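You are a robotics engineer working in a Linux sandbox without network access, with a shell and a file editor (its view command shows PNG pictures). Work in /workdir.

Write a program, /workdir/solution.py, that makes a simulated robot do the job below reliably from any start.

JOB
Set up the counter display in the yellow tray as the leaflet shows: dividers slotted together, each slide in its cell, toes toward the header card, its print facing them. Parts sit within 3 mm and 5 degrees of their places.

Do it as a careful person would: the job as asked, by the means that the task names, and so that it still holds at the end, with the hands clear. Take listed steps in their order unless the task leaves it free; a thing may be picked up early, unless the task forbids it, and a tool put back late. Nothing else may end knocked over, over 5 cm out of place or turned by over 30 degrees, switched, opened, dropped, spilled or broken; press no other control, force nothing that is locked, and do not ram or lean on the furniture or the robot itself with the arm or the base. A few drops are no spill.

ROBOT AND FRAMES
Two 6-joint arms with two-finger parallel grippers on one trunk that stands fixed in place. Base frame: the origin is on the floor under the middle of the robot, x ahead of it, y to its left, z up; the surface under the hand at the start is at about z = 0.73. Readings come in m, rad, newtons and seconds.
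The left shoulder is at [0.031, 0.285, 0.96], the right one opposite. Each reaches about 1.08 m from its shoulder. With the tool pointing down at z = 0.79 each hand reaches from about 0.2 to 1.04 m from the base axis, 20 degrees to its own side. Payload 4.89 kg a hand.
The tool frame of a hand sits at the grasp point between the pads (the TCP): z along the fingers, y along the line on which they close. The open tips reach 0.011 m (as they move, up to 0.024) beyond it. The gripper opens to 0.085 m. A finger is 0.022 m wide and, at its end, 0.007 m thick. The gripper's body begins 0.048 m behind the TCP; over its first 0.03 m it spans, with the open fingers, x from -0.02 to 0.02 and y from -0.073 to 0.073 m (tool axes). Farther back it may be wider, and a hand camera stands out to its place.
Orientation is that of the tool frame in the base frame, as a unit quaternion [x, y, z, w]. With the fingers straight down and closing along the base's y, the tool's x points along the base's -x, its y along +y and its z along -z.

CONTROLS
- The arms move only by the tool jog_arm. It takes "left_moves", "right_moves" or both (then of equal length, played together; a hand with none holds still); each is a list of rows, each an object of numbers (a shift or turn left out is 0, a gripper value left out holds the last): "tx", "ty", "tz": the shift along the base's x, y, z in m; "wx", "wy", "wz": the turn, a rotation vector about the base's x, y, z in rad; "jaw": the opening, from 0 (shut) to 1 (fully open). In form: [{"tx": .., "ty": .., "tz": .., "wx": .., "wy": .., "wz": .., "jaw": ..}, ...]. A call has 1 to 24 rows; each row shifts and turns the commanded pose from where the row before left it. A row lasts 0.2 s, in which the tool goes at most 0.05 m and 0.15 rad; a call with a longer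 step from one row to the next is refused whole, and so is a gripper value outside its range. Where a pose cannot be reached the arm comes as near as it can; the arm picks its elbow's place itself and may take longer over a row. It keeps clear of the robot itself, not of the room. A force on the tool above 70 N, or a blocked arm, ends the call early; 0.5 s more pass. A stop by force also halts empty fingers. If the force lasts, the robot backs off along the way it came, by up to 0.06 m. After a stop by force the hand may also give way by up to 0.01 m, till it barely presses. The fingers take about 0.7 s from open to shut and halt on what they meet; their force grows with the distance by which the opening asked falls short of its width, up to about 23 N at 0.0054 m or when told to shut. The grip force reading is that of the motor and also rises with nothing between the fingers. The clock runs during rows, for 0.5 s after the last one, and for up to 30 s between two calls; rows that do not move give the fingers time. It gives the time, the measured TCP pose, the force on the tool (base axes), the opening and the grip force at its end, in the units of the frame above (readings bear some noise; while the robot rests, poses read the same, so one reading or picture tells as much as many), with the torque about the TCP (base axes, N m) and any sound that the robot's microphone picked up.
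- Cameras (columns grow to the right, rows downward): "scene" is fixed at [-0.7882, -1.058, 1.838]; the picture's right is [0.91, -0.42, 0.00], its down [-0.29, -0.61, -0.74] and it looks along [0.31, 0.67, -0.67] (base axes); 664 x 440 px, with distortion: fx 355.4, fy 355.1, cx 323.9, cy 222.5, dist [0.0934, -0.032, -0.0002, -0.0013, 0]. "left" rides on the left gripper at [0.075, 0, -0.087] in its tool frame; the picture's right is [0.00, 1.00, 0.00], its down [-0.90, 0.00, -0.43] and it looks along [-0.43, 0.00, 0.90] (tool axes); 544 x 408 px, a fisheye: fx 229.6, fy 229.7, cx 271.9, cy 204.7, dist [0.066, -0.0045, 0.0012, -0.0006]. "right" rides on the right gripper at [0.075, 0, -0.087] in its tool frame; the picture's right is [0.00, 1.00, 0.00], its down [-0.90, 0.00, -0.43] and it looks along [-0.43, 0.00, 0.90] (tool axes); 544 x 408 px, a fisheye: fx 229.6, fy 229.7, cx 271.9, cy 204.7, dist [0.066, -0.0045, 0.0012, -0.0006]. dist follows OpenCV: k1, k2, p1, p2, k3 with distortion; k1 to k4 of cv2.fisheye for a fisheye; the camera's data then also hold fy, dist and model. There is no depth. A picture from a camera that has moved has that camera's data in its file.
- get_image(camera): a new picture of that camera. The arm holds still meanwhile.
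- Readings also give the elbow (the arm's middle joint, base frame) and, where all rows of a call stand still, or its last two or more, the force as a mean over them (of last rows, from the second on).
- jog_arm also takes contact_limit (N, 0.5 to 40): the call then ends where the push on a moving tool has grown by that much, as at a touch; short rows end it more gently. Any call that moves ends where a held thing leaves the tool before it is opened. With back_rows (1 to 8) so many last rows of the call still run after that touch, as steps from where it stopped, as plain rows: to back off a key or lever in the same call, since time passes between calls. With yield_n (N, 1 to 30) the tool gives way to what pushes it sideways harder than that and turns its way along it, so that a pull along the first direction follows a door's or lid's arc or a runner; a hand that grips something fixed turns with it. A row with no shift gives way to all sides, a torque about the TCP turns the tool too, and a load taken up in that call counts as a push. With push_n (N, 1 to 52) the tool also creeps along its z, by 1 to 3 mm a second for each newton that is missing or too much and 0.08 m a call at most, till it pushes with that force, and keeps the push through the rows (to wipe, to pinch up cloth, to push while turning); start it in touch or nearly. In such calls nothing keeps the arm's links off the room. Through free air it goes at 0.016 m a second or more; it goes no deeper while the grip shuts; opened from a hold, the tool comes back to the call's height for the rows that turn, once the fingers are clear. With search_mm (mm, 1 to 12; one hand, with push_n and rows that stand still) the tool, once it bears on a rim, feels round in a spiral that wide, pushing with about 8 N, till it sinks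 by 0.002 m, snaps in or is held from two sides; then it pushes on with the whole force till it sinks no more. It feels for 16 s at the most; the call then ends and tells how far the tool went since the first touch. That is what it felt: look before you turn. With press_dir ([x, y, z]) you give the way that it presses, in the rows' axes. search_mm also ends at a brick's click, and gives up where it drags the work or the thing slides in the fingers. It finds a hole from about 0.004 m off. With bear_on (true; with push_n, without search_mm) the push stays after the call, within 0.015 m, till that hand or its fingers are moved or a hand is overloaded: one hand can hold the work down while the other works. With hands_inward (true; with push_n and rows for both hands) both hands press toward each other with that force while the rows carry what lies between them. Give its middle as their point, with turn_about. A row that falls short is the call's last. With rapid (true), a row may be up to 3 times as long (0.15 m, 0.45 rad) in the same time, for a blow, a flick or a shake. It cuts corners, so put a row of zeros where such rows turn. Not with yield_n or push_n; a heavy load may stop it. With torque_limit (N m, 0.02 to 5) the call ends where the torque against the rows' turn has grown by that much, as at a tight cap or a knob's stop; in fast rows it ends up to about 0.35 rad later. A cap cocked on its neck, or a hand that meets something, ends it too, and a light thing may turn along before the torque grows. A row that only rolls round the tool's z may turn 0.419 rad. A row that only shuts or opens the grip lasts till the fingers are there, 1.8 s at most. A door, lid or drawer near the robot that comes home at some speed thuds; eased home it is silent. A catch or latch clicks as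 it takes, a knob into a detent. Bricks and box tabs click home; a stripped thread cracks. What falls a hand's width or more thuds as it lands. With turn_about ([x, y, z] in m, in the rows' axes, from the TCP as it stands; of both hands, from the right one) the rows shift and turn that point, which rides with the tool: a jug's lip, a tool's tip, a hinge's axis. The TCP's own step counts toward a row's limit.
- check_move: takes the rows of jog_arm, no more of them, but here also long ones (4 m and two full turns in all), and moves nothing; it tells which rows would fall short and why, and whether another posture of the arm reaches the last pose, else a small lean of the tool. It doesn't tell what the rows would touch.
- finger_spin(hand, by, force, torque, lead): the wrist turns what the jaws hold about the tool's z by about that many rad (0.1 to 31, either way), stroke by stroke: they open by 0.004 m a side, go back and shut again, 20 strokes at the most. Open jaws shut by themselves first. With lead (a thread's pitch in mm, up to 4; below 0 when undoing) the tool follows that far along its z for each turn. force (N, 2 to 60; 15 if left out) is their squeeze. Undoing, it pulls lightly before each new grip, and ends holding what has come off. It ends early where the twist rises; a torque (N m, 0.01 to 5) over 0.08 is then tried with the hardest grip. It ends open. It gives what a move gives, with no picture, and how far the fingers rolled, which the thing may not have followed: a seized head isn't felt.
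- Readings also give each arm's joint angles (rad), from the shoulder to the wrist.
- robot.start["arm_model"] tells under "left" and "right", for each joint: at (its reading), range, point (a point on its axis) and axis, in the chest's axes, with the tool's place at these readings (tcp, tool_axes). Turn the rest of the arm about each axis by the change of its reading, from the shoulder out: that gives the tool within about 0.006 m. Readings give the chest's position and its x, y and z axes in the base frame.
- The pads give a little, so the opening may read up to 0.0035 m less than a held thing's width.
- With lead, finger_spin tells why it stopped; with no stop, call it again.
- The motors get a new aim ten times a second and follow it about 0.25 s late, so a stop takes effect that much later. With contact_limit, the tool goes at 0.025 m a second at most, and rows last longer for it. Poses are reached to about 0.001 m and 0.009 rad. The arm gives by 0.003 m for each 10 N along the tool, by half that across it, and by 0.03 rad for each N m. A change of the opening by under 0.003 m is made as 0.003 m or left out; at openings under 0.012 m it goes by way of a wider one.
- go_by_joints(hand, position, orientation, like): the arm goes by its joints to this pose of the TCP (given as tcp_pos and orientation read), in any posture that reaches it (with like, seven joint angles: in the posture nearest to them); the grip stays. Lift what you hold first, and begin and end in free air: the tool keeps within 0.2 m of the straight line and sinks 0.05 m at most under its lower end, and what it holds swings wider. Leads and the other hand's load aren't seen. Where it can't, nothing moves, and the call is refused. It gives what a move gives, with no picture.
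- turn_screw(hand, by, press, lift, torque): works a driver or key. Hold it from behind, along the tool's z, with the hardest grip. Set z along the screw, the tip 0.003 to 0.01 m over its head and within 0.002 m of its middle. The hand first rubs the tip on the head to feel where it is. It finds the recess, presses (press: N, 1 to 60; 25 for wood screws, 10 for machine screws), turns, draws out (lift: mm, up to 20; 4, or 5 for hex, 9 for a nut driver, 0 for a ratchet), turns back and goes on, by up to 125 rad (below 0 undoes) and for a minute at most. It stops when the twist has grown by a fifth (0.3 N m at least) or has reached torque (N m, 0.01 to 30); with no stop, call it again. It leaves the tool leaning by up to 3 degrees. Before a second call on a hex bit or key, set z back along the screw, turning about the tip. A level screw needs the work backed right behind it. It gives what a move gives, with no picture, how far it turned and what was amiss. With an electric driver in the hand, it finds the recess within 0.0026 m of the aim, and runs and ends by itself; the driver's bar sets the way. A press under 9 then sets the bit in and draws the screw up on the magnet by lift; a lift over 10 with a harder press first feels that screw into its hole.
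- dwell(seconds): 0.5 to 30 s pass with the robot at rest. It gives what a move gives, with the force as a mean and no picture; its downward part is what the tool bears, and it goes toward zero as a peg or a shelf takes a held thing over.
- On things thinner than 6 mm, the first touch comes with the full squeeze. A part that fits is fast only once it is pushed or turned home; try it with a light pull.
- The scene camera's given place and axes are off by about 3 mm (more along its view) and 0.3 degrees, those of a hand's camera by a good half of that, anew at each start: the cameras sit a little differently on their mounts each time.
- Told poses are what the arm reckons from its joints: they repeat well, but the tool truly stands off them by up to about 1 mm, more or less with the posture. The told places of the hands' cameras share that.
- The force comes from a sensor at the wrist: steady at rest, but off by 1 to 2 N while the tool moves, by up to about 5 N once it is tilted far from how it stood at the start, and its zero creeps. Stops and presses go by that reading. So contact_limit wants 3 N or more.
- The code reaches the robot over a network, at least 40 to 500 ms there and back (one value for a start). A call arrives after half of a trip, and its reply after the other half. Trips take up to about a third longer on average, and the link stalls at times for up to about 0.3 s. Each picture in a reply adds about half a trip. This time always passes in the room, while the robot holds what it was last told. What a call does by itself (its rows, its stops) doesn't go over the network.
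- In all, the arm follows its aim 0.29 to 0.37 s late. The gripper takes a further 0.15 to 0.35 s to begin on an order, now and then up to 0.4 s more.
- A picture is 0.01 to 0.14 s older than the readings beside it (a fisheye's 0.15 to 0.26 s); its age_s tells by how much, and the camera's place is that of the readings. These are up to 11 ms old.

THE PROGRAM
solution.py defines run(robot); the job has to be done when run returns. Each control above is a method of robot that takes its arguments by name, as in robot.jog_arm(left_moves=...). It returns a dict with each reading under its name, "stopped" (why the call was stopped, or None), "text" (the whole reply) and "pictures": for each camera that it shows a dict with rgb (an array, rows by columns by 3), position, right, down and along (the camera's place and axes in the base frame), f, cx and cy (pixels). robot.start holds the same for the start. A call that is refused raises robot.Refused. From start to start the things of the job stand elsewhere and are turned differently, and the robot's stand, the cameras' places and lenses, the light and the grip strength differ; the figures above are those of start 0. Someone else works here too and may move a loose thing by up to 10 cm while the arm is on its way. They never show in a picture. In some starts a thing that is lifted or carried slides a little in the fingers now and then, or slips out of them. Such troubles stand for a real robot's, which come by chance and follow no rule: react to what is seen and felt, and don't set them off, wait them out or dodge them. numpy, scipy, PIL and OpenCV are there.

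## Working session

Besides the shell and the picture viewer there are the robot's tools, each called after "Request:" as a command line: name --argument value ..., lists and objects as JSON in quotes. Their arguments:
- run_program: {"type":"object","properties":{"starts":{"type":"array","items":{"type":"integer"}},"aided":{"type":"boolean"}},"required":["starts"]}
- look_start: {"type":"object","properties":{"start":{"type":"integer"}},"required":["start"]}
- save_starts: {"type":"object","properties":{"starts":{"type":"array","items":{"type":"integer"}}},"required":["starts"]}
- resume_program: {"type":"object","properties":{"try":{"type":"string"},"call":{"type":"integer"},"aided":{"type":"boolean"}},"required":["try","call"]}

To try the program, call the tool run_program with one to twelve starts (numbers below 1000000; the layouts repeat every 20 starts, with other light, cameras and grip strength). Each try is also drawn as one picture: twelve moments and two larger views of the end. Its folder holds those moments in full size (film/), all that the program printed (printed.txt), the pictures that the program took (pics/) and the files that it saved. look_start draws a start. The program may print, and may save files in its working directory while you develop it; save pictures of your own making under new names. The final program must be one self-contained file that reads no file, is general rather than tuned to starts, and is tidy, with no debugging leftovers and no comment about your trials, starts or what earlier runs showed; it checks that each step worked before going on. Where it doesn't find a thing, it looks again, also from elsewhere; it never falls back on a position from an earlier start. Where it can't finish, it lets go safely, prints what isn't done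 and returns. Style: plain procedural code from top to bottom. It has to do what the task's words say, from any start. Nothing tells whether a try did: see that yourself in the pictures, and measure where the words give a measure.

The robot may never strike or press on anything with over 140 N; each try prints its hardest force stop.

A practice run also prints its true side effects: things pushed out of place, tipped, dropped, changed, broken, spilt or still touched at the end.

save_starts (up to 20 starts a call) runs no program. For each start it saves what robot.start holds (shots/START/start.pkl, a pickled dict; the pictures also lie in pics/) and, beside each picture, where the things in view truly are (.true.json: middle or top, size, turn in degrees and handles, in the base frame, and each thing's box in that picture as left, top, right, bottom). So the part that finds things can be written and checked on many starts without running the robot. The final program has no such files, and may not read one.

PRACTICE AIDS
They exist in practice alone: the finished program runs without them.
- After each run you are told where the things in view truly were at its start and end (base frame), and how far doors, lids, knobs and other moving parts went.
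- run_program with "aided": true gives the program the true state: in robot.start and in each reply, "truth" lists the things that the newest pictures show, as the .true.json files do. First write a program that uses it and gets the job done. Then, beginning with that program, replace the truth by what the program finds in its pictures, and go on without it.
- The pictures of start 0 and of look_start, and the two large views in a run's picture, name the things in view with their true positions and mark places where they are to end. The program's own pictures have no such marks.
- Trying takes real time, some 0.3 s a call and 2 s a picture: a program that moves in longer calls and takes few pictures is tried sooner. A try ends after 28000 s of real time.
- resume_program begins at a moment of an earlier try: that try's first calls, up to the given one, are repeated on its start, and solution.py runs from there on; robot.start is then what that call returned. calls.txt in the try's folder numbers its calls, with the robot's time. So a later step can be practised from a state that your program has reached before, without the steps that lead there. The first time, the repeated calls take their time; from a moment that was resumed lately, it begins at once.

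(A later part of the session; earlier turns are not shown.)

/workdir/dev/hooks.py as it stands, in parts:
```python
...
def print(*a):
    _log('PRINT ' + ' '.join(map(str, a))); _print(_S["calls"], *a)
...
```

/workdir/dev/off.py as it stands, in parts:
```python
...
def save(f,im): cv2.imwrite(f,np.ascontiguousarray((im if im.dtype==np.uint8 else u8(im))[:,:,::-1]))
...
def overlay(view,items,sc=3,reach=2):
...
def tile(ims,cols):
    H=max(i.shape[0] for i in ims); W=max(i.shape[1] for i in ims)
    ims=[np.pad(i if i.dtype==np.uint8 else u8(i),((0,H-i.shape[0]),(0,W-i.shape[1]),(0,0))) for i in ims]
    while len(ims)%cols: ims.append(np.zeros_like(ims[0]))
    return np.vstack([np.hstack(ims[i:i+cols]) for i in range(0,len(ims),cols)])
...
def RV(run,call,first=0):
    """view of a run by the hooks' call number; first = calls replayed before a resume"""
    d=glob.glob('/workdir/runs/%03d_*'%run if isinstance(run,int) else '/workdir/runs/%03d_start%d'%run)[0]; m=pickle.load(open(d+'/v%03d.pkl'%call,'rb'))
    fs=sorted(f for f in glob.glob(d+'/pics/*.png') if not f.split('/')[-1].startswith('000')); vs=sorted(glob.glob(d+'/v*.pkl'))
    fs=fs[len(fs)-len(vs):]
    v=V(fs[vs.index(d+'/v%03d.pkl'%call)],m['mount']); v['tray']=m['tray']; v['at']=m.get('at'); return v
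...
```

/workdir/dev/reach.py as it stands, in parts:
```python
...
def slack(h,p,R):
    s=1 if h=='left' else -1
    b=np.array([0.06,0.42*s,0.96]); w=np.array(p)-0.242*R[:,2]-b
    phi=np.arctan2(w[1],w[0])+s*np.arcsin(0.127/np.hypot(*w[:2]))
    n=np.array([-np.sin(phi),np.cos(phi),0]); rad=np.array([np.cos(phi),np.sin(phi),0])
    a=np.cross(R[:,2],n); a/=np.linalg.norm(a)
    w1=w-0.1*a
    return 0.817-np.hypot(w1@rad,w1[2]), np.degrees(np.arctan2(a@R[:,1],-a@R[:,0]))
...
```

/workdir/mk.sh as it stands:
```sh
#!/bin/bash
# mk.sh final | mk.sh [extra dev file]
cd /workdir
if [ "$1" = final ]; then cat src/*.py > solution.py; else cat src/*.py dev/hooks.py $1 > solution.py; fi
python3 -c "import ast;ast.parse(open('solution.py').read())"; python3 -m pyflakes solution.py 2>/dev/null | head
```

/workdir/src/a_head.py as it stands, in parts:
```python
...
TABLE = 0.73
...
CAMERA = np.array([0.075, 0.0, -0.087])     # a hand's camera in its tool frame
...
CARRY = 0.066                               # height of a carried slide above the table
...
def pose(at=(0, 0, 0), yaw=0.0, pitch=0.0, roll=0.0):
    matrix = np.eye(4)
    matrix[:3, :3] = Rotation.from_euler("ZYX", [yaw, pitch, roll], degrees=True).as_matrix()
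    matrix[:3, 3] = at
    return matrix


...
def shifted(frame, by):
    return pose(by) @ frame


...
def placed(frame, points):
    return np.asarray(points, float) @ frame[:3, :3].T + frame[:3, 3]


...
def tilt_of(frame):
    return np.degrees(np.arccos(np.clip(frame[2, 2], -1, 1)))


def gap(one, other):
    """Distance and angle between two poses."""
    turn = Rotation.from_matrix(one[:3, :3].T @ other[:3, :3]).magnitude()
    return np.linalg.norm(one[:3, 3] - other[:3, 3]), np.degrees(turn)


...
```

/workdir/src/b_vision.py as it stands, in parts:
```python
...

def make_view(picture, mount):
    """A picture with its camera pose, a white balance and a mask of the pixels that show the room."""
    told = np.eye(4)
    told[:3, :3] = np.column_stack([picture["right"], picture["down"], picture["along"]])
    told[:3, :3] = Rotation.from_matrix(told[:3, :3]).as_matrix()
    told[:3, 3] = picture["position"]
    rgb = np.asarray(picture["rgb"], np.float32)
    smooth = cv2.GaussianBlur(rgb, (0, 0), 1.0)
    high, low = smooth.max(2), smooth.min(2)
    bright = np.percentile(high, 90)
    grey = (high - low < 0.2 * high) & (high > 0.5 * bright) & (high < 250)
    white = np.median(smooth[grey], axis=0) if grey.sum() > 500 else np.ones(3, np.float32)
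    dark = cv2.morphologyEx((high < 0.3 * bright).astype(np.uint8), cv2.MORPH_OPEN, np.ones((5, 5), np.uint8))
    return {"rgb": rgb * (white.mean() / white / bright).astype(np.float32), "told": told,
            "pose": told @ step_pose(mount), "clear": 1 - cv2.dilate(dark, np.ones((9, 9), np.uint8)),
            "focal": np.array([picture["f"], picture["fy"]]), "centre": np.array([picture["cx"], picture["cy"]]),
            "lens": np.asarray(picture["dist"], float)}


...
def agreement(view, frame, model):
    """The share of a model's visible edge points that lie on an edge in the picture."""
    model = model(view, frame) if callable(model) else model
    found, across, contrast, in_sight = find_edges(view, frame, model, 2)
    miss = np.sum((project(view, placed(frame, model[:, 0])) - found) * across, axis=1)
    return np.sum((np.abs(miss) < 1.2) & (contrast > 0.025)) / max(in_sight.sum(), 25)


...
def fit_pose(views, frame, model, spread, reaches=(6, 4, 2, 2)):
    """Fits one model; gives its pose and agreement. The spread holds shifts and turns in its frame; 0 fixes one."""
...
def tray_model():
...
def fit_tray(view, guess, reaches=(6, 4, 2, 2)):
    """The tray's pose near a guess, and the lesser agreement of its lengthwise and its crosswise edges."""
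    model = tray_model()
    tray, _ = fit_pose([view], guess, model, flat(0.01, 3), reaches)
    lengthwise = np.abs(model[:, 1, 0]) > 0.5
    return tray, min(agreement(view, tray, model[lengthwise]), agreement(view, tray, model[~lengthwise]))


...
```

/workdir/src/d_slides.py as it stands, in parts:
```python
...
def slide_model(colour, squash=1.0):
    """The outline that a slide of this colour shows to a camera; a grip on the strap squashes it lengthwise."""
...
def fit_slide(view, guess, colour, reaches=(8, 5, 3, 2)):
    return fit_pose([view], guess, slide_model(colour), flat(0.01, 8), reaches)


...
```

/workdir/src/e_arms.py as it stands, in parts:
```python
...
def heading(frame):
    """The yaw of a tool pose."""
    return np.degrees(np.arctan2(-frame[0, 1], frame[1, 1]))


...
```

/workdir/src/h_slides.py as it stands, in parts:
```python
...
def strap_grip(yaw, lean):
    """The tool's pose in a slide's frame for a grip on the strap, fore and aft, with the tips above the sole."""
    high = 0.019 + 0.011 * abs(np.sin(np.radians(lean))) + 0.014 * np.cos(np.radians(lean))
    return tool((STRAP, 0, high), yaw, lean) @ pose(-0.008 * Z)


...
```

```bash
cd /workdir && sed -n 291,440p runs/012_start2/log.txt | cut -c1-200; ls dev; cat tab.py
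```

```text
206  474 === 11 set_slide ('orange',)
207  479 travel<find_slide: r [782.0 -601.7 936.0] h-91.8 F[0.5, -1.8, -1.0] w85.0 g0.0 
208  479 find_slide<set_slide: LOOK right 
208  479 find_slide<set_slide: orange [703.0 -475.4 730.0] y-13.4 p0.0 r0.0
209  483 travel<look_down_on: r [695.9 -505.8 809.7] h-103.2 F[0.1, -2.1, 0.2] w85.0 g0.1 
210  483 look_down_on<read_slide: LOOK right 
210  483 read_slide<set_slide: fit [702.4 -475.0 730.0] y-13.4 p0.0 r0.0 sh0.97 intray [-38.2 -464.8 0.0] y-11.7 p0.0 r0.0
210  483 read_slide<set_slide: WORD L0.86 R0.51
211  485 take_slide<set_slide: r [714.8 -481.3 805.9] h-103.2 F[0.5, -1.7, -0.7] w66.3 g0.0 
212  488 feel<take_slide: r [715.1 -481.7 773.4] h-103.6 F[0.7, -2.1, 0.6] w66.3 g0.1 
213  490 set_jaws<take_slide: r [714.6 -481.8 774.5] h-103.6 F[1.1, -2.7, 2.8] w35.9 g6.3 
215  498 travel<set_slide: r [696.1 88.4 838.4] h-92.1 F[0.8, -3.1, -1.1] w35.5 g5.7 
216  498 see_slide<set_slide: LOOK right orange [0.682, 0.092, 0.817] y-92 t4
216  498 see_tray<see_slide: tray [753.8 -11.7 730.0] y-1.7 p0.0 r0.0 sh0.92
216  498 see_slide<set_slide: fit [682.4 94.7 795.0] y-2.7 p0.5 r0.6 sh0.52 intray [-74.5 104.2 65.0] y-1.0 p0.5 r0.6
216  498 see_slide<set_slide: fit [680.2 92.4 797.2] y-3.0 p1.4 r-8.3 sh0.89 intray [-76.7 101.9 67.2] y-1.3 p1.4 r-8.3
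217  500 set_slide: r [696.2 81.6 816.7] h-90.7 F[0.1, -3.1, -0.9] w35.5 g5.7 
218  501 feel<lay_slide: r [696.4 81.4 804.1] h-90.7 F[0.5, -1.8, -0.3] w33.5 g0.4 STOP stopped in row 4 (right hand): the held thing left the tool; the commanded pose is now the measured one
218  501 PRINT Trying again: the orange slide did not enter its cell.
219  507 travel<park: r [450.0 -449.9 999.8] h-0.1 F[0.5, 0.0, 0.0] w33.5 g0.0 
220  512 travel<find_tray: l [674.1 50.5 1042.4] h0.1 F[0.8, 0.3, 0.3] w85.0 g0.1 
221  512 find_tray<start_afresh: LOOK left orange [0.683, 0.09, 0.756] y-86 t0
221  512 find_tray<start_afresh: found [753.4 -14.0 730.0] y-1.9 p0.0 r0.0
222  518 travel<park: l [449.8 450.2 1000.0] h-0.0 F[0.4, 0.4, -0.2] w85.0 g0.0 
223  524 travel<find_stray: r [698.2 92.9 907.4] h-99.6 F[0.5, 0.4, 0.1] w85.0 g0.1 
224  524 find_stray<fetch_stray: LOOK right 
225  529 travel<find_stray: r [685.3 81.5 907.4] h-0.1 F[0.2, -0.6, 0.3] w85.0 g0.1 
226  529 find_stray<fetch_stray: LOOK right 
227  535 travel<find_stray: r [698.2 69.9 907.1] h99.6 F[0.7, -0.5, -0.1] w85.0 g0.0 
228  535 find_stray<fetch_stray: LOOK right 
228  535 find_stray<fetch_stray: STRAY [684.1 90.2 732.7] y2.0 p-0.3 r-1.4
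230  546 travel<fetch_stray: r [697.9 92.8 813.5] h-87.9 F[0.7, -0.4, -0.5] w66.3 g0.1 
231  548 take_slide<fetch_stray: r [697.6 91.8 806.3] h-87.9 F[-0.3, -0.1, -0.7] w66.3 g0.1 
232  551 feel<take_slide: r [697.4 91.7 773.3] h-87.9 F[0.1, -0.7, -0.5] w66.3 g0.1 
233  554 set_jaws<take_slide: r [697.7 92.1 776.0] h-87.9 F[-1.0, -0.4, 2.8] w36.3 g7.5 
234  557 travel<put_slide_down: r [694.2 -138.0 858.1] h-21.1 F[0.7, 0.1, -0.9] w33.9 g0.1 STOP stopped in row 14 (right hand): the held thing left the tool; the commanded pose is now the measured one
234  557 MOVE FAILED right [694.2 -138.0 858.1] h-21.1 wanted [689.3 -471.8 811.0] h76.6 slack 0.290 time: 557.4 left_tcp_pos: [0.4499, 0.4499, 1.0] left_orientation: [0.0, 1.0, -0.002, 0.001] left_co
234  557 PRINT Trying again: the right hand did not get to its place (stopped in row 14 (right hand): the held thing left the tool; the commanded pose is now the measured one).
235  562 travel<park: r [449.7 -449.9 1000.3] h0.1 F[0.6, -0.3, -1.1] w33.9 g0.2 
236  566 travel<find_tray: l [674.9 49.9 1043.1] h-0.0 F[0.4, -0.5, -0.1] w85.0 g0.2 
237  566 find_tray<start_afresh: LOOK left orange [0.68, -0.101, 0.791] y-34 t2
237  566 find_tray<start_afresh: found [753.7 -14.0 730.0] y-1.9 p0.0 r0.0
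238  571 travel<park: l [450.8 450.0 1000.3] h0.1 F[0.1, -0.2, -0.2] w85.0 g0.0 
239  577 travel<find_stray: r [696.4 -127.5 907.8] h-100.1 F[0.8, -0.2, -0.7] w85.0 g0.0 
240  577 find_stray<fetch_stray: LOOK right 
241  583 travel<find_stray: r [683.6 -138.2 907.3] h0.2 F[0.3, -0.3, -0.5] w85.0 g0.0 
242  583 find_stray<fetch_stray: LOOK right 
243  588 travel<find_stray: r [696.2 -149.8 907.2] h99.8 F[0.6, -1.3, -0.6] w85.0 g0.0 
244  588 find_stray<fetch_stray: LOOK right 
244  588 find_stray<fetch_stray: STRAY [681.2 -100.8 768.3] y55.3 p2.4 r-1.7
246  597 travel<fetch_stray: r [688.8 -87.4 848.4] h-34.4 F[-0.4, -0.4, -0.2] w66.3 g0.0 
247  599 take_slide<fetch_stray: r [688.7 -87.4 840.5] h-34.8 F[0.9, 0.1, -0.5] w66.3 g0.1 
248  602 feel<take_slide: r [688.5 -88.3 809.1] h-34.8 F[0.2, 0.2, 0.0] w66.3 g0.2 
249  605 set_jaws<take_slide: r [688.8 -87.7 810.4] h-34.8 F[0.5, -0.1, 2.2] w35.9 g5.8 
250  610 travel<put_slide_down: r [688.2 -472.0 809.6] h76.4 F[0.4, -1.0, -0.6] w35.5 g4.0 
251  613 feel<put_slide_down: r [689.3 -472.1 775.3] h76.8 F[0.4, -0.4, -1.5] w35.5 g4.9 STOP stopped in row 11 (right hand): the force on the tool changed by as much as was asked; the commanded pose 
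252  616 set_jaws<let_go_of_slide: r [689.3 -472.1 775.2] h76.9 F[0.6, -0.3, -1.1] w62.0 g0.1 
253  617 let_go_of_slide<put_slide_down: r [689.0 -472.1 810.4] h76.9 F[0.2, -0.8, -0.6] w62.0 g0.2 
255  625 travel<find_stray: r [691.3 -460.4 907.0] h-99.7 F[0.2, 0.4, -0.3] w85.0 g0.1 
256  625 find_stray<fetch_stray: LOOK right orange [0.702, -0.476, 0.752] y77 t0
257  631 travel<find_stray: r [678.9 -471.6 907.3] h-0.2 F[0.5, -0.3, 0.3] w85.0 g0.1 
258  631 find_stray<fetch_stray: LOOK right 
259  637 travel<find_stray: r [691.6 -482.6 907.6] h99.9 F[0.4, -1.5, 0.0] w85.0 g0.0 
260  637 find_stray<fetch_stray: LOOK right 
260  637 find_stray<fetch_stray: STRAY [703.5 -475.3 729.2] y166.1 p1.8 r-1.0
262  647 travel<find_slide: r [778.3 -605.7 937.1] h-92.0 F[0.7, -2.6, -0.7] w85.0 g0.2 
263  647 find_slide<set_slide: LOOK right 
263  647 find_slide<set_slide: orange [704.2 -475.5 730.0] y166.5 p0.0 r0.0
265  655 travel<look_down_on: r [711.0 -445.0 808.5] h76.6 F[0.3, 1.4, -0.4] w85.0 g0.0 
266  655 look_down_on<read_slide: LOOK right 
266  655 read_slide<set_slide: fit [703.7 -475.7 730.0] y166.1 p0.0 r0.0 sh0.87 intray [-36.4 -465.3 0.0] y167.8 p0.0 r0.0
266  655 read_slide<set_slide: WORD L0.87 R0.47
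267  658 take_slide<set_slide: r [691.6 -468.9 805.3] h76.0 F[-0.2, 1.4, -0.1] w65.9 g0.1 
268  660 feel<take_slide: r [691.5 -469.0 773.4] h76.0 F[0.4, 2.0, -0.2] w65.9 g0.1 
269  662 set_jaws<take_slide: r [691.6 -468.9 774.2] h75.9 F[0.8, 2.4, 1.5] w36.3 g6.8 
270  667 travel<set_slide: r [694.2 -156.8 839.2] h-18.3 F[1.5, -1.2, -0.9] w33.9 g0.1 STOP stopped in row 18 (right hand): the held thing left the tool; the commanded pose is now the measured one
270  667 MOVE FAILED right [694.2 -156.8 839.2] h-18.3 wanted [695.4 85.1 839.6] h-91.9 slack 0.172 time: 666.9 left_tcp_pos: [0.4509, 0.4498, 1.0003] left_orientation: [0.0, 1.0, 0.001, -0.001] left_
270  667 PRINT Trying again: the right hand did not get to its place (stopped in row 18 (right hand): the held thing left the tool; the commanded pose is now the measured one).
271  671 travel<park: r [450.3 -449.5 999.4] h0.0 F[0.9, -0.7, -1.1] w33.9 g0.1 
272  675 travel<find_tray: l [675.1 50.3 1043.1] h0.1 F[0.0, 0.2, -0.1] w85.0 g0.1 
273  675 find_tray<start_afresh: LOOK left orange [0.682, -0.211, 0.766] y-13 t17 green s[0.688, -0.296, 0.752] y-88 t0
273  675 find_tray<start_afresh: found [753.7 -14.0 730.0] y-1.9 p0.0 r0.0
274  680 travel<park: l [449.6 449.4 1000.0] h-0.0 F[0.3, -0.1, -0.5] w85.0 g0.0 
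275  686 travel<find_stray: r [697.2 -145.9 907.4] h-100.2 F[0.4, 0.6, -0.1] w84.6 g0.1 
276  686 find_stray<fetch_stray: LOOK right 
277  692 travel<find_stray: r [682.3 -157.2 907.3] h-0.0 F[0.3, -0.1, 0.2] w84.6 g0.0 
278  692 find_stray<fetch_stray: LOOK right 
279  697 travel<find_stray: r [696.7 -168.3 906.8] h100.2 F[1.1, -1.6, -0.3] w84.6 g0.1 
280  697 find_stray<fetch_stray: LOOK right 
280  697 find_stray<fetch_stray: STRAY [681.4 -217.5 743.9] y75.7 p17.1 r-1.7
281  705 travel<fetch_stray: r [687.2 -192.3 819.4] h-14.3 F[0.4, 1.0, -0.1] w65.9 g0.0 
282  706 take_slide<fetch_stray: r [685.9 -192.9 811.1] h-14.3 F[0.2, 1.3, -0.7] w65.9 g0.1 
283  709 feel<take_slide: r [686.1 -193.2 787.2] h-14.3 F[0.3, 1.1, -0.8] w65.9 g0.1 STOP stopped in row 9 (right hand): the force on the tool changed by as much as was asked; the commanded pose now l
283  709 PRINT Trying again: the fingers met something above the slide.
284  713 travel<park: r [450.7 -449.3 1000.0] h-0.0 F[1.4, -0.3, -0.8] w65.9 g0.1 
285  717 travel<find_tray: l [675.1 50.0 1043.1] h0.1 F[1.0, -0.1, -0.1] w85.0 g0.0 
286  717 find_tray<start_afresh: LOOK left one-slo[0.753, 0.056, 0.751] y-2 t0 one-slo[0.751, -0.011, 0.751] y-2 t0 blue sl[0.826, 0.02, 0.756] y-93 t0
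286  717 find_tray<start_afresh: found [753.9 -12.9 730.0] y-2.1 p0.0 r0.0
287  722 travel<park: l [449.0 449.9 1000.1] h0.1 F[0.8, 0.1, 0.0] w85.0 g0.1 
288  728 travel<find_stray: r [695.6 -145.7 907.2] h-100.0 F[-0.1, -0.3, 0.1] w84.6 g0.0 
289  728 find_stray<fetch_stray: LOOK right 
290  733 travel<find_stray: r [682.7 -156.8 908.1] h-0.0 F[-0.7, 0.0, 0.0] w84.6 g0.1 
291  733 find_stray<fetch_stray: LOOK right 
292  739 travel<find_stray: r [695.1 -168.0 906.6] h100.1 F[1.1, -1.2, 0.0] w84.6 g0.2 
293  739 find_stray<fetch_stray: LOOK right 
293  739 find_stray<fetch_stray: STRAY [681.7 -217.8 743.9] y75.9 p17.0 r-2.4
294  746 travel<fetch_stray: r [685.4 -193.2 819.6] h-14.2 F[0.4, 0.6, -0.4] w65.9 g0.1 
295  748 take_slide<fetch_stray: r [686.4 -193.5 811.2] h-14.4 F[0.5, 1.5, -0.4] w65.9 g0.1 
296  751 feel<take_slide: r [686.5 -194.0 778.8] h-14.2 F[0.2, -0.5, 1.2] w65.9 g0.1 
297  753 set_jaws<take_slide: r [686.4 -193.4 779.3] h-14.2 F[0.1, 1.0, 2.1] w35.9 g6.4 
298  758 travel<put_slide_down: r [691.5 -472.1 810.4] h76.2 F[-0.4, -0.4, -0.5] w35.9 g4.8 
299  762 feel<put_slide_down: r [690.6 -471.6 773.9] h76.2 F[1.1, -0.5, -1.1] w35.5 g4.3 STOP stopped in row 11 (right hand): the force on the tool changed by as much as was asked; the commanded pose 
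300  764 set_jaws<let_go_of_slide: r [690.1 -471.6 774.8] h76.2 F[1.0, -0.3, -0.8] w62.0 g0.1 
301  766 let_go_of_slide<put_slide_down: r [690.2 -471.6 809.9] h76.2 F[0.3, -0.5, -0.6] w62.0 g0.1 
303  774 travel<find_stray: r [692.5 -460.1 907.2] h-100.0 F[0.4, 0.9, -0.6] w85.0 g0.2 
304  774 find_stray<fetch_stray: LOOK right display[0.754, -0.01, 0.756] y-92 t0 three-s[0.751, -0.01, 0.751] y-92 t0 one-slo[0.749, -0.077, 0.751] y-2 t0 pink sl[0.821, -0.113, 0.756] y-93 t0
305  779 travel<find_stray: r [679.8 -471.0 907.1] h-0.1 F[0.1, -0.4, -0.2] w85.0 g0.1 
306  779 find_stray<fetch_stray: LOOK right 
307  785 travel<find_stray: r [692.9 -481.6 907.8] h100.1 F[1.3, -0.9, -0.2] w85.0 g0.0 
308  785 find_stray<fetch_stray: LOOK right 
308  785 find_stray<fetch_stray: STRAY [704.2 -475.4 728.8] y165.2 p1.7 r-2.1
310  795 travel<find_slide: r [776.6 -605.6 936.9] h-91.9 F[0.3, -0.2, -1.1] w85.0 g0.0 
311  795 find_slide<set_slide: LOOK right 
311  795 find_slide<set_slide: orange [704.9 -476.0 730.0] y165.6 p0.0 r0.0
313  803 travel<look_down_on: r [711.9 -444.1 808.1] h75.4 F[-0.3, 1.4, -0.2] w85.0 g0.0 
314  803 look_down_on<read_slide: LOOK right 
314  803 read_slide<set_slide: fit [704.1 -475.8 730.0] y165.2 p0.0 r0.0 sh0.82 intray [-36.1 -465.4 0.0] y166.9 p0.0 r0.0
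314  803 read_slide<set_slide: WORD L0.87 R0.46
315  805 take_slide<set_slide: r [691.8 -469.4 805.6] h75.5 F[0.2, 1.1, -0.4] w65.9 g0.0 
316  808 feel<take_slide: r [692.3 -469.1 772.6] h74.9 F[0.5, 1.6, -0.2] w65.9 g0.0 
317  811 set_jaws<take_slide: r [692.2 -468.8 773.8] h74.9 F[-0.3, 1.8, 2.9] w36.3 g5.7 
319  819 travel<set_slide: r [697.1 85.0 838.6] h-92.1 F[0.3, -3.0, -1.3] w36.3 g5.5 
320  819 see_slide<set_slide: LOOK right orange [0.683, 0.089, 0.818] y-92 t2
320  819 see_tray<see_slide: tray [754.9 -9.9 730.0] y-2.1 p0.0 r0.0 sh0.95
320  819 see_slide<set_slide: fit [683.5 90.4 794.7] y-2.1 p0.2 r-0.4 sh0.78 intray [-74.9 97.6 64.7] y-0.1 p0.2 r-0.4
321  822 set_slide: r [696.4 87.3 819.8] h-92.0 F[0.8, -1.5, -0.8] w36.3 g5.9 
322  825 feel<lay_slide: r [697.3 87.4 780.9] h-92.0 F[0.5, -1.7, -1.6] w36.3 g5.2 
323  825 see_slide<lay_slide: LOOK right orange [0.684, 0.092, 0.76] y-91 t2
323  825 see_tray<see_slide: tray [754.5 -9.8 730.0] y-2.0 p0.0 r0.0 sh1.00
323  825 see_slide<lay_slide: fit [683.7 93.4 737.3] y-1.8 p0.0 r-0.4 sh0.81 intray [-74.3 100.7 7.3] y0.2 p0.0 r-0.4
324  827 feel<lay_slide: r [697.3 87.7 778.6] h-92.0 F[1.4, -1.9, -1.2] w36.3 g5.5 
325  829 feel<lay_slide: r [696.3 87.2 778.6] h-92.0 F[0.9, -2.0, -2.0] w36.3 g5.4 
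326  831 set_jaws<let_go_of_slide: r [696.3 87.2 778.6] h-92.0 F[1.0, -2.3, -1.5] w62.0 g0.0 
327  833 let_go_of_slide<lay_slide: r [696.1 87.1 813.8] h-92.0 F[1.6, -1.4, -0.7] w62.0 g0.1 
328  835 travel<look_down_on: r [682.6 61.7 813.7] h-92.2 F[0.7, -3.0, -0.4] w84.6 g0.1 
329  835 look_down_on<settle_slide: LOOK right orange [0.682, 0.092, 0.756] y-92 t0
329  835 see_tray<settle_slide: tray [754.4 -10.0 730.0] y-2.0 p0.0 r0.0 sh1.00
329  835 settle_slide<set_slide: fit [682.9 92.5 734.0] y-2.7 p0.0 r0.0 sh0.94 intray [-75.0 100.0 4.0] y-0.7 p0.0 r0.0
329  835 === 12 set_slide ('orange',)
330  841 travel<find_slide: r [779.1 -601.1 936.9] h-92.2 F[0.5, -1.4, -0.1] w84.6 g0.0 
base.py
cam.py
e1.py
e2.py
e3.py
e4.py
hooks.py
mont.py
off.py
reach.py
import json,pickle
for s in range(20):
    T={}
    for c in ('scene','left','right'):
        for t in json.load(open(f'shots/{s}/pics/000_{c}.true.json'))['things']:
            T[(t['name'],tuple(t['centre']))]=t
    d=pickle.load(open(f'shots/{s}/start.pkl','rb'))
    print('==',s,d['left_tcp_pos'],d['right_tcp_pos'],d['pictures']['scene']['position'], d['chest position'])
    for t in T.values():
        print('   ',t['name'],t['centre'],t['size'],t['yaw'],t['tilt'], {k:v for k,v in t.items() if k not in ('name','centre','size','yaw','tilt','box','foot_top_z')} or '')
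```

```bash
cd /workdir && cat > /tmp/a.py <<'E'
exec(open('/workdir/dev/off.py').read())
slide=pose((0.8067,0.0974,0.7637),-155,-19.8,37.8)
for yaw in (-90,90):
    for lean in range(-95,96,10):
        t=slide@strap_grip(yaw,lean)
        if 180-tilt_of(t)<65: print(yaw,lean,'slant %.0f head %.0f slackR %.3f %.3f L %.3f cam %.3f'%(180-tilt_of(t),heading(t),slack('right',t),slack('right',shifted(t,CARRY*Z)),slack('left',t),placed(t,CAMERA)[2]-TABLE))
ims=[]
for c in (444,446,448):
    v=RV((12,13),c)
    im=overlay(v,[(slide,slide_model('green'))],2)
    ims.append(im[100:600,250:850])
save('/tmp/o.png',tile(ims,3))
E
python3 /tmp/a.py; cat dev/reach.py | head -60
```

```text
-90 -25 slant 65 head 115 slackR -0.114 -0.117 L 0.232 cam 0.169
-90 -15 slant 55 head 115 slackR -0.109 -0.113 L 0.220 cam 0.175
-90 -5 slant 46 head 115 slackR -0.104 -0.110 L 0.198 cam 0.177
-90 5 slant 38 head 115 slackR -0.099 -0.107 L 0.169 cam 0.177
-90 15 slant 30 head 115 slackR -0.095 -0.104 L 0.138 cam 0.174
-90 25 slant 23 head 115 slackR -0.089 -0.099 L 0.105 cam 0.168
-90 35 slant 20 head 115 slackR -0.082 -0.092 L 0.071 cam 0.158
-90 45 slant 21 head 115 slackR -0.074 -0.084 L 0.038 cam 0.145
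-90 55 slant 26 head 115 slackR -0.064 -0.074 L 0.005 cam 0.130
-90 65 slant 33 head 115 slackR -0.055 -0.063 L -0.026 cam 0.111
-90 75 slant 41 head 115 slackR -0.045 -0.052 L -0.055 cam 0.092
-90 85 slant 50 head 115 slackR -0.035 -0.041 L -0.083 cam 0.070
-90 95 slant 59 head 115 slackR -0.028 -0.031 L -0.108 cam 0.049
90 -95 slant 59 head -65 slackR -0.028 -0.031 L -0.108 cam 0.167
90 -85 slant 50 head -65 slackR -0.035 -0.041 L -0.083 cam 0.174
90 -75 slant 41 head -65 slackR -0.045 -0.052 L -0.055 cam 0.177
90 -65 slant 33 head -65 slackR -0.055 -0.063 L -0.026 cam 0.176
90 -55 slant 26 head -65 slackR -0.064 -0.074 L 0.005 cam 0.171
90 -45 slant 21 head -65 slackR -0.074 -0.084 L 0.038 cam 0.163
90 -35 slant 20 head -65 slackR -0.082 -0.092 L 0.071 cam 0.151
90 -25 slant 23 head -65 slackR -0.089 -0.099 L 0.105 cam 0.137
90 -15 slant 30 head -65 slackR -0.095 -0.104 L 0.138 cam 0.120
90 -5 slant 38 head -65 slackR -0.099 -0.107 L 0.169 cam 0.100
90 5 slant 46 head -65 slackR -0.104 -0.110 L 0.198 cam 0.081
90 15 slant 55 head -65 slackR -0.109 -0.113 L 0.220 cam 0.062
90 25 slant 65 head -65 slackR -0.114 -0.117 L 0.232 cam 0.043
import sys,json,pickle; sys.path.insert(0,'dev')
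from base import *
def slack(h,p,R):
    s=1 if h=='left' else -1
    b=np.array([0.06,0.42*s,0.96]); w=np.array(p)-0.242*R[:,2]-b
    phi=np.arctan2(w[1],w[0])+s*np.arcsin(0.127/np.hypot(*w[:2]))
    n=np.array([-np.sin(phi),np.cos(phi),0]); rad=np.array([np.cos(phi),np.sin(phi),0])
    a=np.cross(R[:,2],n); a/=np.linalg.norm(a)
    w1=w-0.1*a
    return 0.817-np.hypot(w1@rad,w1[2]), np.degrees(np.arctan2(a@R[:,1],-a@R[:,0]))
def truth(s):
    T={}
    for c in ('scene','left','right'):
        for t in json.load(open(f'/workdir/shots/{s}/pics/000_{c}.true.json'))['things']:
            T[(t['name'],tuple(t['centre']))]=t
    return list(T.values())
if __name__=='__main__':
    d=pickle.load(open('shots/0/start.pkl','rb'))
    for h in('left','right'):
        m=d['arm_model'][h]; P=np.array(m['point']); A=np.array(m['axis'])
        print(np.linalg.norm(np.cross(P[3]-P[1],A[1])),np.linalg.norm(np.cross(P[4]-P[3],A[1])),(P[6]-P[0])@A[1],(P[6]-P[5])@A[5],(np.array(m['tcp'])-P[5])@A[6], slack(h,d[h+'_tcp_pos'],Rot.from_quat(d[h+'_orientation']).as_matrix()),np.degrees(m['at'][6]),0.817-np.linalg.norm(np.cross(P[4]-P[1],A[1])))
    for s in range(20):
        T=truth(s); t=T[0]; c=np.array(t['centre']); y=(t['yaw']+180)%180-90; c[2]=0.73
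        H=[slack('left',c+Rz(y)@[0.1485,off,0.135],ori(y-90,p))[0] for off,p in((0,0),(0.0,30),(0.05,30),(0.09,35),(0.05,45))]
        cells=[[slack(h,c+Rz(y)@[0.085,yy,0.045],ori(y-90,0))[0] for yy in (0.1,0.0335,-0.0335,-0.1)] for h in('left','right')]
        sl=min(slack('right',np.array(k['centre'])+Rz(k['yaw']+90)@[0.014,0,0.02],ori(90))[0] for k in T if 'slide' in k['name'])
        print(s,c[:2],y,'hdr',np.round(np.array(H)*1000),'cells',np.round(np.array(cells)*1000).tolist(),'slide',round(sl*1000),'div',round(1000*slack('left',c+Rz(y)@[-0.025,-0.067,0.05],ori(y))[0]))
```

View /tmp/o.png

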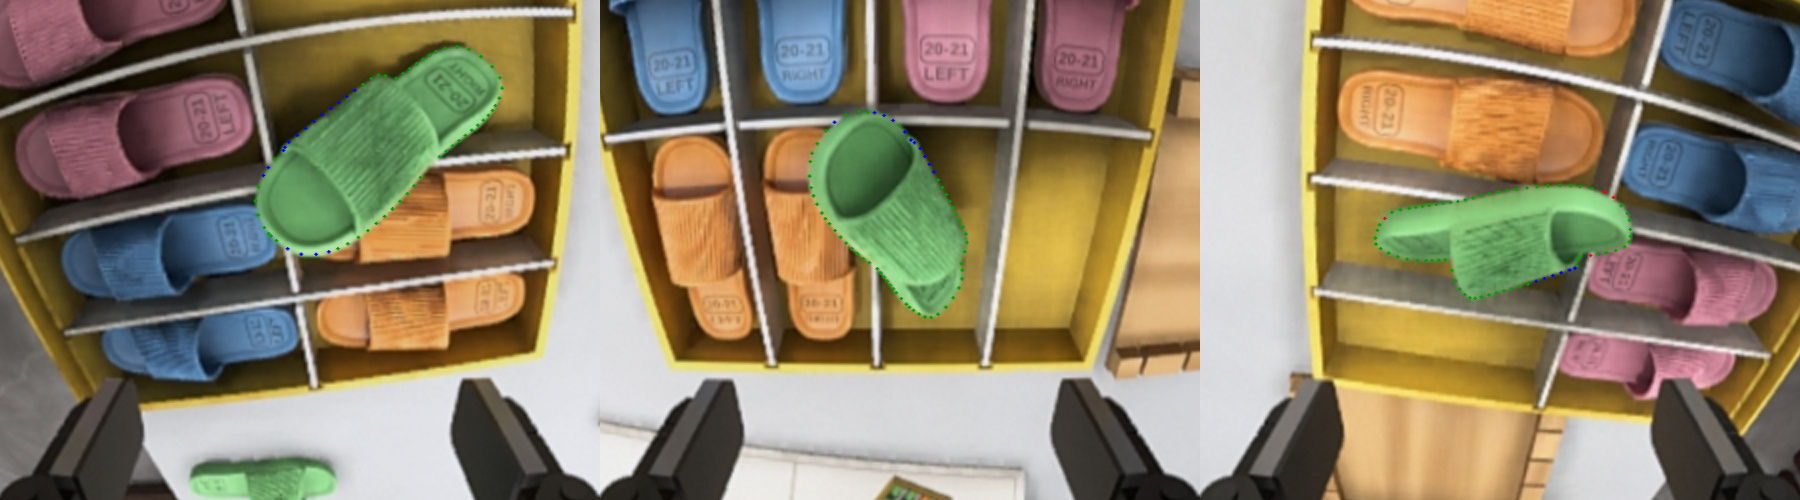

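```bash
cd /workdir && git add -A src dev mk.sh >/dev/null 2>&1 && git commit -qm "state at context 4" ; cat > /tmp/b.py <<'E'
exec(open('/workdir/dev/off.py').read())
import re
from multiprocessing import Pool
src=open('/workdir/src/b_vision.py').read()
old=make_view
ns=dict(globals()); exec(src.replace("(high < 0.3 * bright).astype(np.uint8)","np.uint8((high < 0.3 * bright) & (high - low < 0.1 * bright))"),ns); new=ns['make_view']
def P(t):
    m=re.search(r'\[(\S+) (\S+) (\S+)\] y(\S+) p(\S+) r(\S+)',t); v=list(map(float,m.groups())); return pose(np.array(v[:3])/1000,*v[3:])
jobs=[]
for s in (2,9,13,17):
    colour=None
    for l in open(f'/workdir/runs/012_start{s}/log.txt'):
        if '===' in l and 'set_slide' in l: colour=re.search(r"\('(\w+)'",l).group(1)
        c=int(l.split()[0]); who=l.split()[2]
        if ': tray [' in l: jobs.append((s,c,who,'tray',P(l)))
        elif ': fit [' in l and who.startswith(('see_slide','read_slide','settle')): jobs.append((s,c,who,colour,P(l)))
def f(j):
    global make_view
    s,c,who,what,p=j; out=[]
    for mv in (old,new):
        make_view=mv; v=RV((12,s),c)
        if what=='tray': q,sh=fit_tray(v,p)
        elif who.startswith('see_slide'): q,sh=fit_pose([v],p,slide_model(what,0.827),[0.0001, 0.003, 0.0005, 1, 0.3, 0.5],(8,5,3,2))
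        else: q,sh=fit_slide(v,p,what)
        out+=[sh,gap(q,p)[0]*1000]
    return (who,what=='tray'),out
with Pool(6) as p: R=p.map(f,jobs)
for k in sorted({r[0] for r in R}):
    a=np.array([r[1] for r in R if r[0]==k]); print(k,len(a),'old min %.2f mean %.2f | new min %.2f mean %.2f | shift old %.1f new %.1f'%(a[:,0].min(),a[:,0].mean(),a[:,2].min(),a[:,2].mean(),a[:,1].max(),a[:,3].max()))
E
nproc; OMP_NUM_THREADS=1 python3 /tmp/b.py
```

```text
2
('insert_card<set_divider:', True) 16 old min 0.63 mean 0.93 | new min 0.63 mean 0.93 | shift old 0.1 new 0.1
('insert_card<set_header:', True) 2 old min 0.31 mean 0.40 | new min 0.28 mean 0.38 | shift old 0.1 new 2.6
('read_slide<set_slide:', False) 38 old min 0.02 mean 0.92 | new min 0.02 mean 0.92 | shift old 0.6 new 0.6
('see_card<insert_card:', True) 18 old min 0.48 mean 0.70 | new min 0.49 mean 0.70 | shift old 0.1 new 0.2
('see_slide<lay_slide:', False) 41 old min 0.40 mean 0.79 | new min 0.56 mean 0.80 | shift old 1.2 new 1.2
('see_slide<set_slide:', False) 39 old min 0.40 mean 0.76 | new min 0.46 mean 0.75 | shift old 1.4 new 1.4
('see_tray<check_display:', True) 2 old min 0.64 mean 0.74 | new min 0.63 mean 0.74 | shift old 0.0 new 0.0
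('see_tray<check_slides:', True) 3 old min 0.98 mean 0.99 | new min 0.97 mean 0.97 | shift old 0.1 new 0.1
('see_tray<insert_card:', True) 18 old min 0.38 mean 0.91 | new min 0.38 mean 0.91 | shift old 0.1 new 0.1
('see_tray<see_slide:', True) 70 old min 0.44 mean 0.96 | new min 0.52 mean 0.95 | shift old 0.1 new 0.2
('see_tray<settle_slide:', True) 34 old min 0.88 mean 0.98 | new min 0.88 mean 0.97 | shift old 0.1 new 0.1
('see_tray<shove_tray:', True) 8 old min 0.55 mean 0.82 | new min 0.55 mean 0.82 | shift old 0.0 new 0.1
('settle_slide<check_slides:', False) 1 old min 1.00 mean 1.00 | new min 0.97 mean 0.97 | shift old 0.0 new 0.3
('settle_slide<set_slide:', False) 33 old min 0.79 mean 0.95 | new min 0.87 mean 0.94 | shift old 0.1 new 1.0
```

```bash
cd /workdir && python3 - <<'E'
import re
p='src/b_vision.py'; s=open(p).read()
s=s.replace("""    dark = cv2.morphologyEx((high < 0.3 * bright).astype(np.uint8), cv2.MORPH_OPEN, np.ones((5, 5), np.uint8))
""","""    dark = np.uint8((high < 0.3 * bright) & (high - low < 0.1 * bright))
    dark = cv2.morphologyEx(dark, cv2.MORPH_OPEN, np.ones((5, 5), np.uint8))
""")
open(p,'w').write(s)
E
grep -h ": tray \[" runs/012_*/log.txt -H | awk '{sh=substr($NF,3); if (sh<0.6) print}' | cut -c1-160
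cat > /tmp/a.py <<'E'
exec(open('/workdir/dev/off.py').read())
import subprocess,re
L=subprocess.getoutput("""grep -H ': tray \[' /workdir/runs/012_*/log.txt | awk '{sh=substr($NF,3); if (sh<0.56) print}'""").split('\n')
ims=[]
for l in L:
    s=int(re.search(r'start(\d+)',l).group(1)); c=int(l.split(':')[1].split()[0])
    if 'see_slide' in l: continue
    v=RV((12,s),c); t,sh=fit_tray(v,v['tray'])
    m=tray_model(); lw=np.abs(m[:,1,0])>0.5
    print(s,c,agreement(v,t,m[lw]),agreement(v,t,m[~lw]))
    ims.append(overlay(v,[(t,m)],1))
save('/tmp/o.png',tile(ims[:9],3))
E
python3 /tmp/a.py
```

```text
runs/012_start13/log.txt: 66  150 see_card<insert_card: tray [748.0 93.2 730.0] y179.3 p0.0 r0.0 sh0.48
runs/012_start13/log.txt:298  662 see_tray<see_slide: tray [752.0 90.3 730.0] y179.9 p0.0 r0.0 sh0.44
runs/012_start13/log.txt:330  746 see_tray<see_slide: tray [751.8 90.6 730.0] y179.8 p0.0 r0.0 sh0.48
runs/012_start17/log.txt:106  242 see_card<insert_card: tray [764.0 6.4 730.0] y1.0 p0.0 r0.0 sh0.51
runs/012_start2/log.txt:104  250 see_tray<insert_card: tray [751.1 -14.5 730.0] y-1.8 p0.0 r0.0 sh0.38
runs/012_start2/log.txt:106  256 see_card<insert_card: tray [752.5 -12.4 730.0] y-1.6 p0.0 r0.0 sh0.51
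runs/012_start2/log.txt:428 1056 insert_card<set_header: tray [757.9 -9.5 730.0] y-2.3 p0.0 r0.0 sh0.31
runs/012_start2/log.txt:431 1066 see_tray<shove_tray: tray [755.6 -11.8 730.0] y-2.3 p0.0 r0.0 sh0.55
runs/012_start9/log.txt: 99  214 see_card<insert_card: tray [701.1 -5.5 730.0] y-2.3 p0.0 r0.0 sh0.51
runs/012_start9/log.txt:296  620 insert_card<set_header: tray [699.5 -4.3 730.0] y-2.1 p0.0 r0.0 sh0.50
13 66 0.48502994011976047 0.8622448979591837
17 106 0.5141242937853108 0.8871794871794871
2 104 0.896774193548387 0.38461538461538464
2 106 0.5056818181818182 0.8673469387755102
2 428 1.0 0.30833333333333335
2 431 1.0 0.5510204081632653
9 99 0.5112359550561798 0.8724489795918368
9 296 1.0 0.48333333333333334/tmp/a.py:3: SyntaxWarning: invalid escape sequence '\['
  L=subprocess.getoutput("""grep -H ': tray \[' /workdir/runs/012_*/log.txt | awk '{sh=substr($NF,3); if (sh<0.56) print}'""").split('\n')
```

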